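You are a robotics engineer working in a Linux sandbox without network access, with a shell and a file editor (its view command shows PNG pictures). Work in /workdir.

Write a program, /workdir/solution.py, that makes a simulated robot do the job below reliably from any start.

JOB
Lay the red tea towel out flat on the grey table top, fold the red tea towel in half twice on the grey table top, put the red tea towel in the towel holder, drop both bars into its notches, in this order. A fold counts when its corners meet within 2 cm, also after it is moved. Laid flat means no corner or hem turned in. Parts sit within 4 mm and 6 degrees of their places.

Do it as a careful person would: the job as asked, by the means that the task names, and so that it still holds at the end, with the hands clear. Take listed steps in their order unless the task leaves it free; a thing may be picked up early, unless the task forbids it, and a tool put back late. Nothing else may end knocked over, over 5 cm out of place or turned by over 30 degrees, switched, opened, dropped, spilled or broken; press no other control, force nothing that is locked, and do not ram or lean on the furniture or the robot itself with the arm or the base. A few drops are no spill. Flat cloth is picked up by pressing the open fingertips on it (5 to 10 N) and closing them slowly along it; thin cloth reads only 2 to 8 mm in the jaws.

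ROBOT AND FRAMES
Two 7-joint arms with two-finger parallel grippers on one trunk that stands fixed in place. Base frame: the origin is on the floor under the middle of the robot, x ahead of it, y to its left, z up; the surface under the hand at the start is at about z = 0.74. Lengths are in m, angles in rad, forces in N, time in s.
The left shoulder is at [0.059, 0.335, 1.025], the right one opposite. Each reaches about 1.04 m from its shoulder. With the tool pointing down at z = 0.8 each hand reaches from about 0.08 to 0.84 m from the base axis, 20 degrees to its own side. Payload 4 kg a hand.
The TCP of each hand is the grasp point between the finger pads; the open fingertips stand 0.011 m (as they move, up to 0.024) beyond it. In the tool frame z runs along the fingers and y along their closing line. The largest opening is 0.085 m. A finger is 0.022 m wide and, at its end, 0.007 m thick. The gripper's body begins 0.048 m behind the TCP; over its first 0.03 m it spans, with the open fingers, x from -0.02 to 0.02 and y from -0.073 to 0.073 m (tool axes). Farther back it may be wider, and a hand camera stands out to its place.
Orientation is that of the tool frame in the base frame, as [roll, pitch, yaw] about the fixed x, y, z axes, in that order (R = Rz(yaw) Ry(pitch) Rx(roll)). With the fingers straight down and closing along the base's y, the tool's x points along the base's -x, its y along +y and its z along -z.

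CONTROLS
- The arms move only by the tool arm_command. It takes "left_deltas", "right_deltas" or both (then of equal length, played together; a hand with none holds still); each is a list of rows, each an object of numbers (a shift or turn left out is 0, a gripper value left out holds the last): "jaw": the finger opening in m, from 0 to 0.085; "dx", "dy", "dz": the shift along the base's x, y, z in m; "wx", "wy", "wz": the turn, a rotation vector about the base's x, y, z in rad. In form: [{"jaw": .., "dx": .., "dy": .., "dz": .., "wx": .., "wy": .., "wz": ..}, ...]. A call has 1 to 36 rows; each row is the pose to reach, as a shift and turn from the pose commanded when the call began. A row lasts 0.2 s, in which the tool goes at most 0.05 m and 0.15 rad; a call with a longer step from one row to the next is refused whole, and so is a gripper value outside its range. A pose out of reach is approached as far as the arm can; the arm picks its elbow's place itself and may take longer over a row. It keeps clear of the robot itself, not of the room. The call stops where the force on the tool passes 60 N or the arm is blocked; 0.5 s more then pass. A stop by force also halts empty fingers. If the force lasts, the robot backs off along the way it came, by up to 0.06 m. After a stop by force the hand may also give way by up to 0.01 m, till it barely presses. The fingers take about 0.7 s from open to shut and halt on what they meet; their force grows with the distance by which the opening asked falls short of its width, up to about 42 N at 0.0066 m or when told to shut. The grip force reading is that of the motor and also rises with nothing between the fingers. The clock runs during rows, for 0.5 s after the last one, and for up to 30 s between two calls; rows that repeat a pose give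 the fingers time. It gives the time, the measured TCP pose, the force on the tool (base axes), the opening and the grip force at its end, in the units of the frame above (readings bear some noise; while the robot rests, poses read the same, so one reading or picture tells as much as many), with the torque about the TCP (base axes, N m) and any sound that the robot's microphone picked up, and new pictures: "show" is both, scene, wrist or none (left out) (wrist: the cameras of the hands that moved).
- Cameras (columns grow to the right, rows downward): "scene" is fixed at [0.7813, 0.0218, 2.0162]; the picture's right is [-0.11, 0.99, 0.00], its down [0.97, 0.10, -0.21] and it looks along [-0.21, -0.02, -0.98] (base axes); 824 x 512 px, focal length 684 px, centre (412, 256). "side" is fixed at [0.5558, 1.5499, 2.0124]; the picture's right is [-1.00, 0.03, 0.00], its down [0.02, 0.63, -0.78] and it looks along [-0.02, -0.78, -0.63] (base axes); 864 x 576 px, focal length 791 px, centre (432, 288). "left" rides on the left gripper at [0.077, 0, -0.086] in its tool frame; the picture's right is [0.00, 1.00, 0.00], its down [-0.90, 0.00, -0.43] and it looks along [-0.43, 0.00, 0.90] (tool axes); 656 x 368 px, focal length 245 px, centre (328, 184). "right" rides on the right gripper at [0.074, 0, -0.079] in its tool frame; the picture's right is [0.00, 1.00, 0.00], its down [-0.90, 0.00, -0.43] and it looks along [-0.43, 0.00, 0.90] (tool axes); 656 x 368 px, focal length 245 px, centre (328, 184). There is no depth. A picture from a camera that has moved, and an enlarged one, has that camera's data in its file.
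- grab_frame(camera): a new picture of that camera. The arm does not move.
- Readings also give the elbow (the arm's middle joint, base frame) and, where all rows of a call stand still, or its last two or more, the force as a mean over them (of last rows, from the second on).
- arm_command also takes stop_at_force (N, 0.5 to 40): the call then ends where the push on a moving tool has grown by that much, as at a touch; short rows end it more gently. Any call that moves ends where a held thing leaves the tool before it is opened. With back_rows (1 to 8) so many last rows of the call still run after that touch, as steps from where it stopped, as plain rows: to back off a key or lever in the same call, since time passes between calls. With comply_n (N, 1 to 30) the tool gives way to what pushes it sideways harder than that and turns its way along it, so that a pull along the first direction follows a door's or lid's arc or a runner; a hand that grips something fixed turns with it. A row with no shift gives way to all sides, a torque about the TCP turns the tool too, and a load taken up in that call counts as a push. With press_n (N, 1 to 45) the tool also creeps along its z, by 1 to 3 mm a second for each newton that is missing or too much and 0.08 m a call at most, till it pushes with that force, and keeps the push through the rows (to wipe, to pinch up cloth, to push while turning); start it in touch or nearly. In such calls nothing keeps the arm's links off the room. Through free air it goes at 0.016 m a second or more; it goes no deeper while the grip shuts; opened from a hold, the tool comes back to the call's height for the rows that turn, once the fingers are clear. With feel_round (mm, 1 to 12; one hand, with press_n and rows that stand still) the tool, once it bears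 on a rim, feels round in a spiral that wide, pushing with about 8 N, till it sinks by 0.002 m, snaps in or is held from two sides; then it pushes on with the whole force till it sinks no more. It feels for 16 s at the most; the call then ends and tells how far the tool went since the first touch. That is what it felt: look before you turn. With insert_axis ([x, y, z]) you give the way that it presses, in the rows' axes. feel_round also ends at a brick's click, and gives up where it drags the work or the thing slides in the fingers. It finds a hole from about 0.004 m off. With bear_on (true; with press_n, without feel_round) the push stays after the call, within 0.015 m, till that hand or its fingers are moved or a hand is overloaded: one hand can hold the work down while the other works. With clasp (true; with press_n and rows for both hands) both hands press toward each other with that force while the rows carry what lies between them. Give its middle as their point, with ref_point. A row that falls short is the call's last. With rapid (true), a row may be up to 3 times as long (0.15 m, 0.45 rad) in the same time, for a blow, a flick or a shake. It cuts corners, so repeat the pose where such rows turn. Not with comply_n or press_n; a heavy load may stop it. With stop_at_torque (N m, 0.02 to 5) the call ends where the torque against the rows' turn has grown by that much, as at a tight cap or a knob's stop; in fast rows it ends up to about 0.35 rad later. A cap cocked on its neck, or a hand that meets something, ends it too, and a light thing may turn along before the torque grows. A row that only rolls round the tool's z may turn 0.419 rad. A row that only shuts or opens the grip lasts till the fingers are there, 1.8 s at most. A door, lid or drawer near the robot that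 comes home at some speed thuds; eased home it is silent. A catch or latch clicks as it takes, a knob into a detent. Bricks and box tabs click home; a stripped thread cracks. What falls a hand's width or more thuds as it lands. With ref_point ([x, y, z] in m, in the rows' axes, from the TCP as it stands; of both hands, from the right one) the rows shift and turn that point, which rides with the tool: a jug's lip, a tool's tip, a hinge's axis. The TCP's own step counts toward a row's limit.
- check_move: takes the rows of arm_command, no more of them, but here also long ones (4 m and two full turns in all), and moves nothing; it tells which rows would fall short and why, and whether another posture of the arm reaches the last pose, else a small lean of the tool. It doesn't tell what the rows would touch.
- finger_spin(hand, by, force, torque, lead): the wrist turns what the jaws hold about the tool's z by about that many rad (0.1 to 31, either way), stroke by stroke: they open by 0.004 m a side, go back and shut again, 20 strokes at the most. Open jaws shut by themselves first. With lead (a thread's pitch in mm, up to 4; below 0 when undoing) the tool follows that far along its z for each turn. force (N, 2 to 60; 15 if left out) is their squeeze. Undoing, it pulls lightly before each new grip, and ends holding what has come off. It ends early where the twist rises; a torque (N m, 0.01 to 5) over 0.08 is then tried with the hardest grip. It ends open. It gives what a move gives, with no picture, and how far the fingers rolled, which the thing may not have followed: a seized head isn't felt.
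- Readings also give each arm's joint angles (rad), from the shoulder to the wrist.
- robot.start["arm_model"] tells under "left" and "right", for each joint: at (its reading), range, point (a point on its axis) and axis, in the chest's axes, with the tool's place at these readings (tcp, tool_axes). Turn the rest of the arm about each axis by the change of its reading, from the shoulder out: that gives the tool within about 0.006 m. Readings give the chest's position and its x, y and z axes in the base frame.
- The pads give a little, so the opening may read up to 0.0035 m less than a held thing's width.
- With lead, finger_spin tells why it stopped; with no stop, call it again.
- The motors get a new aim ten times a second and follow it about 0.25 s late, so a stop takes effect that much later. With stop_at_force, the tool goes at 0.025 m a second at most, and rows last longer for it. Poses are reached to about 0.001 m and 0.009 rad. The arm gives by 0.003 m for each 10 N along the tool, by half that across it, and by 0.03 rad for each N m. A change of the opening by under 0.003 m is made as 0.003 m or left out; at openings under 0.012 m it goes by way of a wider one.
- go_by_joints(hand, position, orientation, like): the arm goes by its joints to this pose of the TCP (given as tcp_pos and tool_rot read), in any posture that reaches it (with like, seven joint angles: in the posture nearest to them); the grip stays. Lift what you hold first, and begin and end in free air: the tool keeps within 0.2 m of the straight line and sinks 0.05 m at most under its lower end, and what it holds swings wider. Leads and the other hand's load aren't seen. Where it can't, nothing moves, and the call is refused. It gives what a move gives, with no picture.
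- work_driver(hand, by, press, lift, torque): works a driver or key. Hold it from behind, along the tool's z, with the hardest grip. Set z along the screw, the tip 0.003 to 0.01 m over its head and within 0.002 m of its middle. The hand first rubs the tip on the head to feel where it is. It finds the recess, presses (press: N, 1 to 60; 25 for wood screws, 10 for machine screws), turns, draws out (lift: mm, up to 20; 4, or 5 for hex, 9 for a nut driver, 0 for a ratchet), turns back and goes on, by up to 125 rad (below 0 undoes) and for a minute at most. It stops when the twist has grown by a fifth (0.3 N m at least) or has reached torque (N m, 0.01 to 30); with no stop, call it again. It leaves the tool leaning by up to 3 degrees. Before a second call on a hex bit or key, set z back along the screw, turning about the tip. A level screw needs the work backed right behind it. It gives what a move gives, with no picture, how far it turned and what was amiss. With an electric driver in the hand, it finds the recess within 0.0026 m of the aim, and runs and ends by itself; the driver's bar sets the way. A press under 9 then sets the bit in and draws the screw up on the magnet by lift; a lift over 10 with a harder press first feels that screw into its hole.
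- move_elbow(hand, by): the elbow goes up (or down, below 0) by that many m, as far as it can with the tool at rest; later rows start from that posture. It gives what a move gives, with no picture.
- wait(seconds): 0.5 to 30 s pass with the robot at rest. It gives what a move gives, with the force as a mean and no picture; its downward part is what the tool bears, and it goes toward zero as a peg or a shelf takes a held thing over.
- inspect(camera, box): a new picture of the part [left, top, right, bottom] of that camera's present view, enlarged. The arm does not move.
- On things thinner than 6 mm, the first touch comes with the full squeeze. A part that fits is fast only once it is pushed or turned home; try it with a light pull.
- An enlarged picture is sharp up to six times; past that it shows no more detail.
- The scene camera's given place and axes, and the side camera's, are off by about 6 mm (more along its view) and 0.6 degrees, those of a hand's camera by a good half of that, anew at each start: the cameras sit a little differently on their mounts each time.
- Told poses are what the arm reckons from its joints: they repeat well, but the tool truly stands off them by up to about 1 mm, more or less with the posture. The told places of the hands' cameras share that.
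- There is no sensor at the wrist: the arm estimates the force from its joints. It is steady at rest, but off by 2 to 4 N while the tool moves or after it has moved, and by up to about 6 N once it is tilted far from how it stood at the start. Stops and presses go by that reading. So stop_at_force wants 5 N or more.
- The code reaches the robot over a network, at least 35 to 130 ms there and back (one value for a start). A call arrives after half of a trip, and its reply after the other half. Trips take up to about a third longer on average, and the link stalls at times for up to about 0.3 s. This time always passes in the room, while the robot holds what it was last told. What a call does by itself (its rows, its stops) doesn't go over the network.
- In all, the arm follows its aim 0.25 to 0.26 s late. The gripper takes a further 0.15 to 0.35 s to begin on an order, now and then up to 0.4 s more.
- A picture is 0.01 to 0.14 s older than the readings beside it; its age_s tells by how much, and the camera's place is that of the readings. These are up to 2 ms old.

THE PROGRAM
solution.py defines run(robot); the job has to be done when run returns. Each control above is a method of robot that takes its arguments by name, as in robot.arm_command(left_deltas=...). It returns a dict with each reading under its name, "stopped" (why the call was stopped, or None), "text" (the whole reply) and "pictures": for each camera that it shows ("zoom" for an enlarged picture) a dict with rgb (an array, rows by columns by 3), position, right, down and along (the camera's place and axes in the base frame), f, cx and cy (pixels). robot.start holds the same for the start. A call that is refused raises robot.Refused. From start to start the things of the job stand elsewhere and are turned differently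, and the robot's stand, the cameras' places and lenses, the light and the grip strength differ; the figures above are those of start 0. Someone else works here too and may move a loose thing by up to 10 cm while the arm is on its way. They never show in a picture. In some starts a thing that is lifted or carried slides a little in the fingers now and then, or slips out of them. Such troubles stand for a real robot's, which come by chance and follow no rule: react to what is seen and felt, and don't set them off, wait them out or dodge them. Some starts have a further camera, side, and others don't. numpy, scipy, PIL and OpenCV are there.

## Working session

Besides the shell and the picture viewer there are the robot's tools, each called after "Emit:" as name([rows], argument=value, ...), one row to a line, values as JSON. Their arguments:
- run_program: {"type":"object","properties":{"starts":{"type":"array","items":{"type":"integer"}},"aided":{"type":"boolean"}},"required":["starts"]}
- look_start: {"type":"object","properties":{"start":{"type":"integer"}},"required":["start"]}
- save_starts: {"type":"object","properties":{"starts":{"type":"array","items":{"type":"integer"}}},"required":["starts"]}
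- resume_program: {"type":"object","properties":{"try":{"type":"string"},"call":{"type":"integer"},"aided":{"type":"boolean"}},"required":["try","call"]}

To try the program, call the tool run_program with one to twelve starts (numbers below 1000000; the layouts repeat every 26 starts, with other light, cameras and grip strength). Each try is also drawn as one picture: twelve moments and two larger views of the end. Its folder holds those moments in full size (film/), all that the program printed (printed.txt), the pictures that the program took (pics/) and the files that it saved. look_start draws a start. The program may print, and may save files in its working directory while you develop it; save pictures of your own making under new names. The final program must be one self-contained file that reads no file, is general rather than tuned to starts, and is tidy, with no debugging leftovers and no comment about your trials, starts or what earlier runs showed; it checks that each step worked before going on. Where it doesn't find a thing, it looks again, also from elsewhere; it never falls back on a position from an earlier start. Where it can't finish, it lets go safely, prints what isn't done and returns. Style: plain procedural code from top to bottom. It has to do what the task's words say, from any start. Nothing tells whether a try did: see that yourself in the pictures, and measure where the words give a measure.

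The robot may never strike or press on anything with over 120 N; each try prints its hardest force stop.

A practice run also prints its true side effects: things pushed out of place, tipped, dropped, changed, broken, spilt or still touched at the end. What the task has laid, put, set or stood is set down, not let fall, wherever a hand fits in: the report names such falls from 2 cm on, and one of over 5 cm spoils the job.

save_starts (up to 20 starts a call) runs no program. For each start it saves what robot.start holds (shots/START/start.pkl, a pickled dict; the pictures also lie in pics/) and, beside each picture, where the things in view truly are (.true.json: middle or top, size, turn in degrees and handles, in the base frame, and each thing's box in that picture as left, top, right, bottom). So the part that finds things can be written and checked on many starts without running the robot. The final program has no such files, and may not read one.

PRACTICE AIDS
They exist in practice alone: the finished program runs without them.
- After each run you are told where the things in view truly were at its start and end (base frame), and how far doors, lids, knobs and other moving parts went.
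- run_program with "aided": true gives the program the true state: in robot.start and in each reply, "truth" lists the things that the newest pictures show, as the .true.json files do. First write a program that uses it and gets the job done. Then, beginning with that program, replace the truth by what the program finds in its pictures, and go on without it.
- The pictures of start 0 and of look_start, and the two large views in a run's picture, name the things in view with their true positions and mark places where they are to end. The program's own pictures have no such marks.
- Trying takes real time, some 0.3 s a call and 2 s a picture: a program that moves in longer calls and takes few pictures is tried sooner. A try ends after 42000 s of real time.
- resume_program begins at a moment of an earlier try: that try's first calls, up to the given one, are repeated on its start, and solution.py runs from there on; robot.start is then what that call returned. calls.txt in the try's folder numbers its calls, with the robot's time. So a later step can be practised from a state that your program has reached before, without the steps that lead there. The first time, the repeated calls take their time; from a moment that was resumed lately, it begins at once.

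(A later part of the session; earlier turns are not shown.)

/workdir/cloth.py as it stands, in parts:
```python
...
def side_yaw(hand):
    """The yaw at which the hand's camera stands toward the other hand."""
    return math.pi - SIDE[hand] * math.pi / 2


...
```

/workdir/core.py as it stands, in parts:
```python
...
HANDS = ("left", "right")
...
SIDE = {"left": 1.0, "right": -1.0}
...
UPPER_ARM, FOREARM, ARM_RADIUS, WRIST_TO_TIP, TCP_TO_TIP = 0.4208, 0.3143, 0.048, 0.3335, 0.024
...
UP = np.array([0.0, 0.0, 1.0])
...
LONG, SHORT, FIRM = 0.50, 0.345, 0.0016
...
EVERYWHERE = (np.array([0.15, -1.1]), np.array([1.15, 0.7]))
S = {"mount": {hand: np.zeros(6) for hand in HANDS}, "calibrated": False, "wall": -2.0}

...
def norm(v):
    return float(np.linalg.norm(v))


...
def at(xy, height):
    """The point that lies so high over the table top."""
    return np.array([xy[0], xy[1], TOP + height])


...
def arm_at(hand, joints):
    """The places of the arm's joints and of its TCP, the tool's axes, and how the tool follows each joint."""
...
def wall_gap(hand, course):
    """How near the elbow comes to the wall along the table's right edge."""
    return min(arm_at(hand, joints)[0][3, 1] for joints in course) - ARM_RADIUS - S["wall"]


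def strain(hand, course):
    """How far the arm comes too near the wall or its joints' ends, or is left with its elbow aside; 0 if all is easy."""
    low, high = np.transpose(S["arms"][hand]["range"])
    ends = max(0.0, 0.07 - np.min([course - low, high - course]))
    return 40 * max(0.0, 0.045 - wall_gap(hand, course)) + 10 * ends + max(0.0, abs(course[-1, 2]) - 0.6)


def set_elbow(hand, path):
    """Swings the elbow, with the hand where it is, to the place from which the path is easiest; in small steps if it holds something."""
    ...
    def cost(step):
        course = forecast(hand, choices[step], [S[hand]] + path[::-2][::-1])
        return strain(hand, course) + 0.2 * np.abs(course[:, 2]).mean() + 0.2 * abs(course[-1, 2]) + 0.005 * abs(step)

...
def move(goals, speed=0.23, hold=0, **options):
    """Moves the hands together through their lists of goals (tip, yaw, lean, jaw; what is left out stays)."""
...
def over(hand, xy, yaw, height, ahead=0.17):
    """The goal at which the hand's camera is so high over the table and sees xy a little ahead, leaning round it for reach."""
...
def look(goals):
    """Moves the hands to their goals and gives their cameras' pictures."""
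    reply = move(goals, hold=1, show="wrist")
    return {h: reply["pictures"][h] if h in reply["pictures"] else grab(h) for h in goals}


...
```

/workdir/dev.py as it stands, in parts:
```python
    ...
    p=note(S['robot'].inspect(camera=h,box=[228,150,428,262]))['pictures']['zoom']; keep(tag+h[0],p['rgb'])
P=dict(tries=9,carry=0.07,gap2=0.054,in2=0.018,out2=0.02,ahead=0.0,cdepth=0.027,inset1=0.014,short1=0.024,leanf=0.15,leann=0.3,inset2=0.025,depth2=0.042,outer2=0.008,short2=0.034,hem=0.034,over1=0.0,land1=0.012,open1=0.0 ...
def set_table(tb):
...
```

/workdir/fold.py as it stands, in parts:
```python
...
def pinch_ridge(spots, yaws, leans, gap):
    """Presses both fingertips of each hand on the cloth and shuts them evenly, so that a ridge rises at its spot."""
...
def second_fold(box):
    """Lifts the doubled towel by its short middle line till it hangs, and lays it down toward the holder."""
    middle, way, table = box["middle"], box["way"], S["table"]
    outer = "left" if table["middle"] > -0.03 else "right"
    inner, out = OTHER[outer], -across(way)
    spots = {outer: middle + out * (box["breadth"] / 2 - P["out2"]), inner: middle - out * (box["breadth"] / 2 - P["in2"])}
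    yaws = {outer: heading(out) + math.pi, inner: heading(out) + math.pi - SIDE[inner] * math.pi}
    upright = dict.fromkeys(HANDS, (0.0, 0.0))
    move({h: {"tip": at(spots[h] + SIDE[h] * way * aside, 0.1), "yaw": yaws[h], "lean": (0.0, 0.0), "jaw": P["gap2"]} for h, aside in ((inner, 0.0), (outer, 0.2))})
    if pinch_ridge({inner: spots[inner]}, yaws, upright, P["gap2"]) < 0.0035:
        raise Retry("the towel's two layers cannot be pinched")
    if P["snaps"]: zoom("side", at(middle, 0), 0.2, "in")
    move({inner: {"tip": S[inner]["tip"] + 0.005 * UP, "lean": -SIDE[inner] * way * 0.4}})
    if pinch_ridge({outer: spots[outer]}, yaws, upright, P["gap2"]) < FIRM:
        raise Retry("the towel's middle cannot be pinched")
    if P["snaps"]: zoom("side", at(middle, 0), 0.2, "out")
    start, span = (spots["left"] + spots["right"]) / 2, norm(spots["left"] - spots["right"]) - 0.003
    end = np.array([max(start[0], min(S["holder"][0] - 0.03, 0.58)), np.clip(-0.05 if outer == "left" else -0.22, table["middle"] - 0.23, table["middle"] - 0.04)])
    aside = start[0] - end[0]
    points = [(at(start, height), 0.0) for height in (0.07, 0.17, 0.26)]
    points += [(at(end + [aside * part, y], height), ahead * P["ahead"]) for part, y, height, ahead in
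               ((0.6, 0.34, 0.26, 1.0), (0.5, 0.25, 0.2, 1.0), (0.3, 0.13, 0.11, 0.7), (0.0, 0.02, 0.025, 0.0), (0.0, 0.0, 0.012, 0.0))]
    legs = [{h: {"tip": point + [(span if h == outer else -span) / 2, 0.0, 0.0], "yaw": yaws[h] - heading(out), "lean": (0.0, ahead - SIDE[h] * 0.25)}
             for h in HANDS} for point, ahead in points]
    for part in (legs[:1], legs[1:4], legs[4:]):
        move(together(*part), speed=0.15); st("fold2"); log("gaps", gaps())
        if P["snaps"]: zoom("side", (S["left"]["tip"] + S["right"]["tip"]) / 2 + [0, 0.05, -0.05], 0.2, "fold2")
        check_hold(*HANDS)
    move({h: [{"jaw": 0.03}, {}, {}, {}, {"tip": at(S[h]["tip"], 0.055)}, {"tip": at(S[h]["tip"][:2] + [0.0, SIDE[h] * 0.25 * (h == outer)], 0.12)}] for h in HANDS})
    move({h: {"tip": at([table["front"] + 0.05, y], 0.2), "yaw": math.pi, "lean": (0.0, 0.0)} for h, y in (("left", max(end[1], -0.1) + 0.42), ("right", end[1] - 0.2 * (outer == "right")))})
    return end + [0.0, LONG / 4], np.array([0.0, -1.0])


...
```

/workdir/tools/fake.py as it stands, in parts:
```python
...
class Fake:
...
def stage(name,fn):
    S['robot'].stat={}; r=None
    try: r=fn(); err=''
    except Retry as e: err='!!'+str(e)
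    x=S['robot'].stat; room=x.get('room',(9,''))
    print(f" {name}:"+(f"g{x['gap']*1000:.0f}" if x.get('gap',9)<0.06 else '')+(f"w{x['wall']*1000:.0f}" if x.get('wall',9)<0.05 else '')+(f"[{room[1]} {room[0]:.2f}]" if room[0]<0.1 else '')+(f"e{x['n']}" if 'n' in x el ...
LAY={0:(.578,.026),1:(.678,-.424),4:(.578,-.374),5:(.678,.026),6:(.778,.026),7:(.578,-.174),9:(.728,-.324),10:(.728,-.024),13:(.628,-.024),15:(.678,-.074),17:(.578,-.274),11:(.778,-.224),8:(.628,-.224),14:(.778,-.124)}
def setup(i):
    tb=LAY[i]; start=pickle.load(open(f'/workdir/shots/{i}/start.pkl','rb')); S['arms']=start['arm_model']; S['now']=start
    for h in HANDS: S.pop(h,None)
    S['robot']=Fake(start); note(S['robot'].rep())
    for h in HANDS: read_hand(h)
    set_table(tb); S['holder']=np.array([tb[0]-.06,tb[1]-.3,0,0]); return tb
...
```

View /tmp/m.jpg

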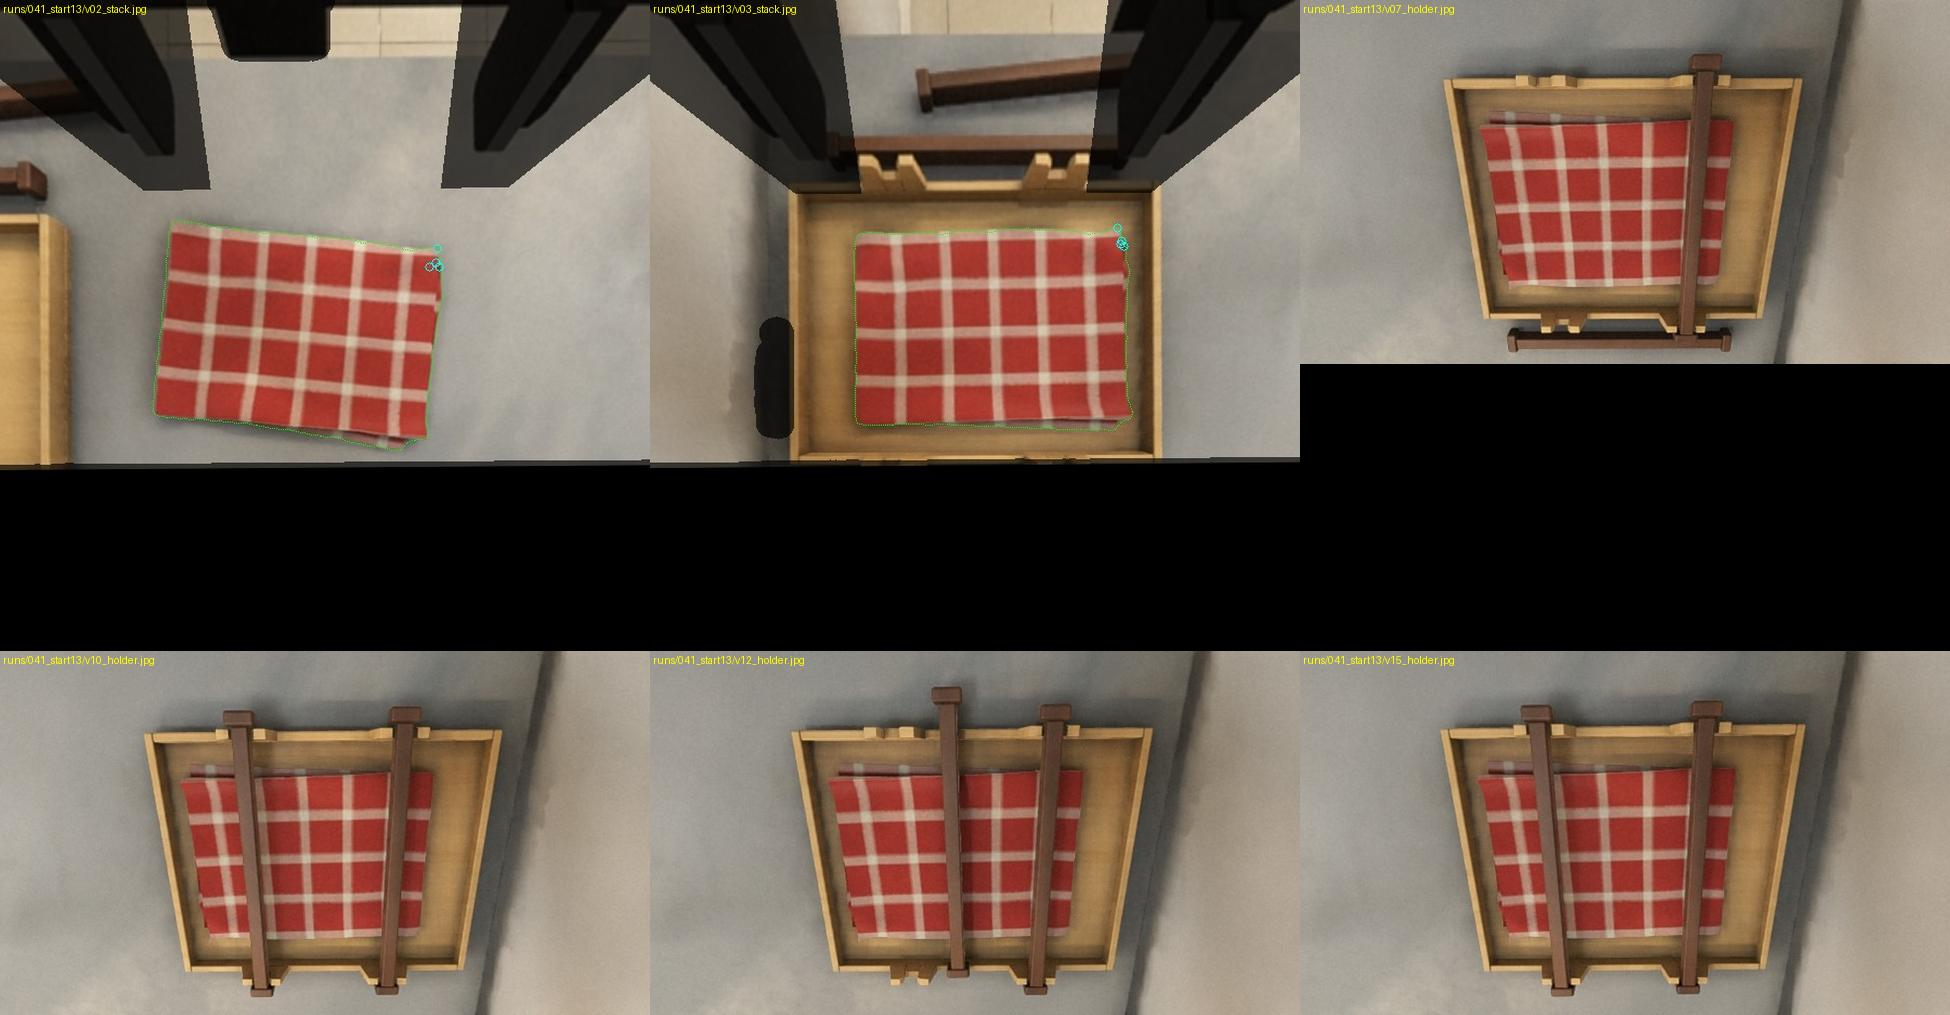

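```bash
cd /workdir; python3 - <<'EOF'
s=open('core.py').read()
s=s.replace('''"wall": -2.0}''','''"wall": -2.0, "swing": dict.fromkeys(HANDS, 0.0)}''')
s=s.replace('''max(0.0, abs(course[-1, 2]) - 0.6)''','''max(0.0, abs(course[-1, 2] - S["swing"][hand]) - 0.6)''')
s=s.replace('''        return strain(hand, course) + 0.2 * np.abs(course[:, 2]).mean() + 0.2 * abs(course[-1, 2]) + 0.005 * abs(step)''','''        aside = np.abs(course[:, 2] - S["swing"][hand])
        return strain(hand, course) + 0.2 * (aside.mean() + aside[-1]) + 0.005 * abs(step)''')
open('core.py','w').write(s)
s=open('fold.py').read()
s=s.replace('''    if pinch_ridge({inner: spots[inner]}''','''    S["swing"][outer] = P["swing"]
    for hand in HANDS:
        set_elbow(hand, [S[hand]])
    if pinch_ridge({inner: spots[inner]}''')
s=s.replace('''    move({inner: {"tip": S[inner]["tip"] + 0.005 * UP, "lean": -SIDE[inner] * way * 0.4}})
''','''    if P["twist0"]: move({inner: {"tip": S[inner]["tip"] + 0.005 * UP, "lean": -SIDE[inner] * way * P["twist0"]}})
''')
s=s.replace("ahead - SIDE[h] * 0.25","ahead - SIDE[h] * P['twist']").replace('''norm(spots["left"] - spots["right"]) - 0.003''','''norm(spots["left"] - spots["right"]) + P["taut"]''')
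s=s.replace('''    move({h: {"tip": at([table["front"] + 0.05, y], 0.2)''','''    S["swing"][outer] = 0.0
    move({h: {"tip": at([table["front"] + 0.05, y], 0.2)''')
open('fold.py','w').write(s)
s=open('dev.py').read()
s=s.replace("P=dict(tries=9,","P=dict(swing=-0.6,twist0=0.0,twist=0.0,taut=0.001,tries=9,")
open('dev.py','w').write(s)
EOF
cat > tools/f2scan.py <<'EOF'
import sys
args=sys.argv[1:]; sys.argv=['x']
src=open('/workdir/tools/fake.py').read().split("if __name__")[0]; exec(src)
_cl=clearance
def armgap(joints):
    B=[]
    for h in HANDS:
        p=arm_at(h,joints[h])[0]; B.append(np.vstack([np.linspace(p[6],p[5],5),np.linspace(p[5],p[3],9),np.linspace(p[3],p[1],8)]))
    D=np.linalg.norm(B[0][:,None]-B[1],axis=2); D[:6,:6]=9; return D.min()-2*ARM_RADIUS
def clearance(j): return 1
def tally(s):
    x=s.stat; x['gap']=min(x.get('gap',9),armgap(s.q)); x['hand']=min(x.get('hand',9),_cl(s.q)); x['wall']=min(x.get('wall',9),wall_gap('right',[s.q['right']]))
    for h in HANDS:
        lo,hi=np.transpose(S['arms'][h]['range']); room=np.minimum(s.q[h]-lo,hi-s.q[h])
        if room.min()<x.get('room',(9,))[0]: x['room']=(room.min(),h[0]+str(room.argmin()+1))
Fake.tally=tally
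for a in args:
    for kv in a.split(','): P[kv.split('=')[0]]=float(kv.split('=')[1])
    print(a)
    for i in LAY:
        tb=setup(i); T=S['table']; m=np.array([T['front']+SHORT/4,T['middle']]); look({h: over(h, m+[0,SIDE[h]*.2], side_yaw(h), 0.27, 0.2) for h in HANDS})
        stage('',lambda:second_fold(dict(middle=m,way=np.array([0,1.]),length=LONG,breadth=.178))); print('h%d'%(1000*S['robot'].stat['hand']),end='')
    print()
EOF
(python3 tools/f2scan.py ahead=0.7,twist=0,swing=-0.6 ahead=0.7,twist=0,swing=-1.0 ahead=0,twist=0,swing=-0.6 > /tmp/a.txt &  python3 tools/f2scan.py ahead=0.7,twist=0.1,swing=-0.6 ahead=0.9,twist=0,swing=-0.6 ahead=0.7,twist=0,swing=-0.2 > /tmp/b.txt; wait); cat /tmp/a.txt /tmp/b.txt
```

```text
ahead=0.7,twist=0,swing=-0.6
 :g-21e4d6h-19 :g-19e2d6h-17 :g-14e3h-13 :g-22e6d7h-20 :g-28e4d7h-25 :g1e5d6h-6 :g-18e2d6h-16 :g-19e4d7h-17 :g-10e4d6h-9 :g-10e5d7h-9 :g4e3d6h-6 :g-12e2h-11 :g1e3d6h-6 :g-26e4d6h-21
ahead=0.7,twist=0,swing=-1.0
 :g-2e6d7h-6 :g-2e4d7h-5 :g6e5d7h-6 :g-3e7d7h-6 :g-17e6d8h-11 :g8e5d7h-6 :g1e4d7h-6 :g-6e6d7h-6 :g8e6d7h-6 :g1e5d7h-6 :g17e5d7h-6 :g3e5d8h-6 :g10e4d7h-6 :g-17e6d7h-10
ahead=0,twist=0,swing=-0.6
 :g-21e4d6h-19 :g-22e3d6h-20 :g-14e3d7h-13 :g-22e6d6h-20 :g-17e4d7h-16 :g-20e5d6h-18 :g-18e3d6h-18 :g-22e4h-19 :g-17e4d6h-15 :g-24e4d6h-22 :g4e3d6h-10 :g-12e2h-20 :g3e3d6h-13 :g-22e3d6h-20
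ahead=0.7,twist=0.1,swing=-0.6
 :g26[r7 0.06]e4d7h-6 :g24e3d6h-5 :g28e3h-6 :g25[r7 0.05]e6d7h-6 :g8e4d7h-6 :g31e5d7h-6 :g19e2d6h-6 :g19[r7 0.04]e4d7h-6 :g28[r7 0.04]e4d7h-6 :g27e6d6h-6 :g31e3d6h-6 :g11e2h-6 :g30e3d6h-6 :g11[r7 0.07]e4d6h-6
ahead=0.9,twist=0,swing=-0.6
 :g-21e5d7h-19 :g-19e2d6h-17 :g-14e3h-13 :g-22e7d6h-20 :g-25e4d7h-23 :g6e6d6h-6 :g-18e2d6h-16 :g-19e5h-17 :g-10e5d6h-9 :g-6e7d6h-9 :g4e3d6h-6 :g-13e2h-12 :g1e2d6h-6 :g-26e5d6h-19
ahead=0.7,twist=0,swing=-0.2
 :g-37e3d6h-33 :g-31e2h-28 :g-38e1h-34 :g-38e4d7h-34 :g-45e3h-40 :g-16e3d6h-15 :g-36e2h-32 :g-36e3d7h-32 :g-27e3d6h-25 :g-27e3d7h-24 :g-14e2h-13 :g-27e2h-24 :g-11e2h-10 :g-40e3d6h-35
```

```bash
cd /workdir; ls; wc -l *.py
```

```text
bars.py
cloth.py
core.py
dev.py
exp.py
find.py
fold.py
main.py
pics
runs
shots
solution.py
start0
tools
  168 bars.py
  397 cloth.py
  519 core.py
   85 dev.py
   35 exp.py
  113 find.py
  121 fold.py
   48 main.py
   12 solution.py
 1498 total
```

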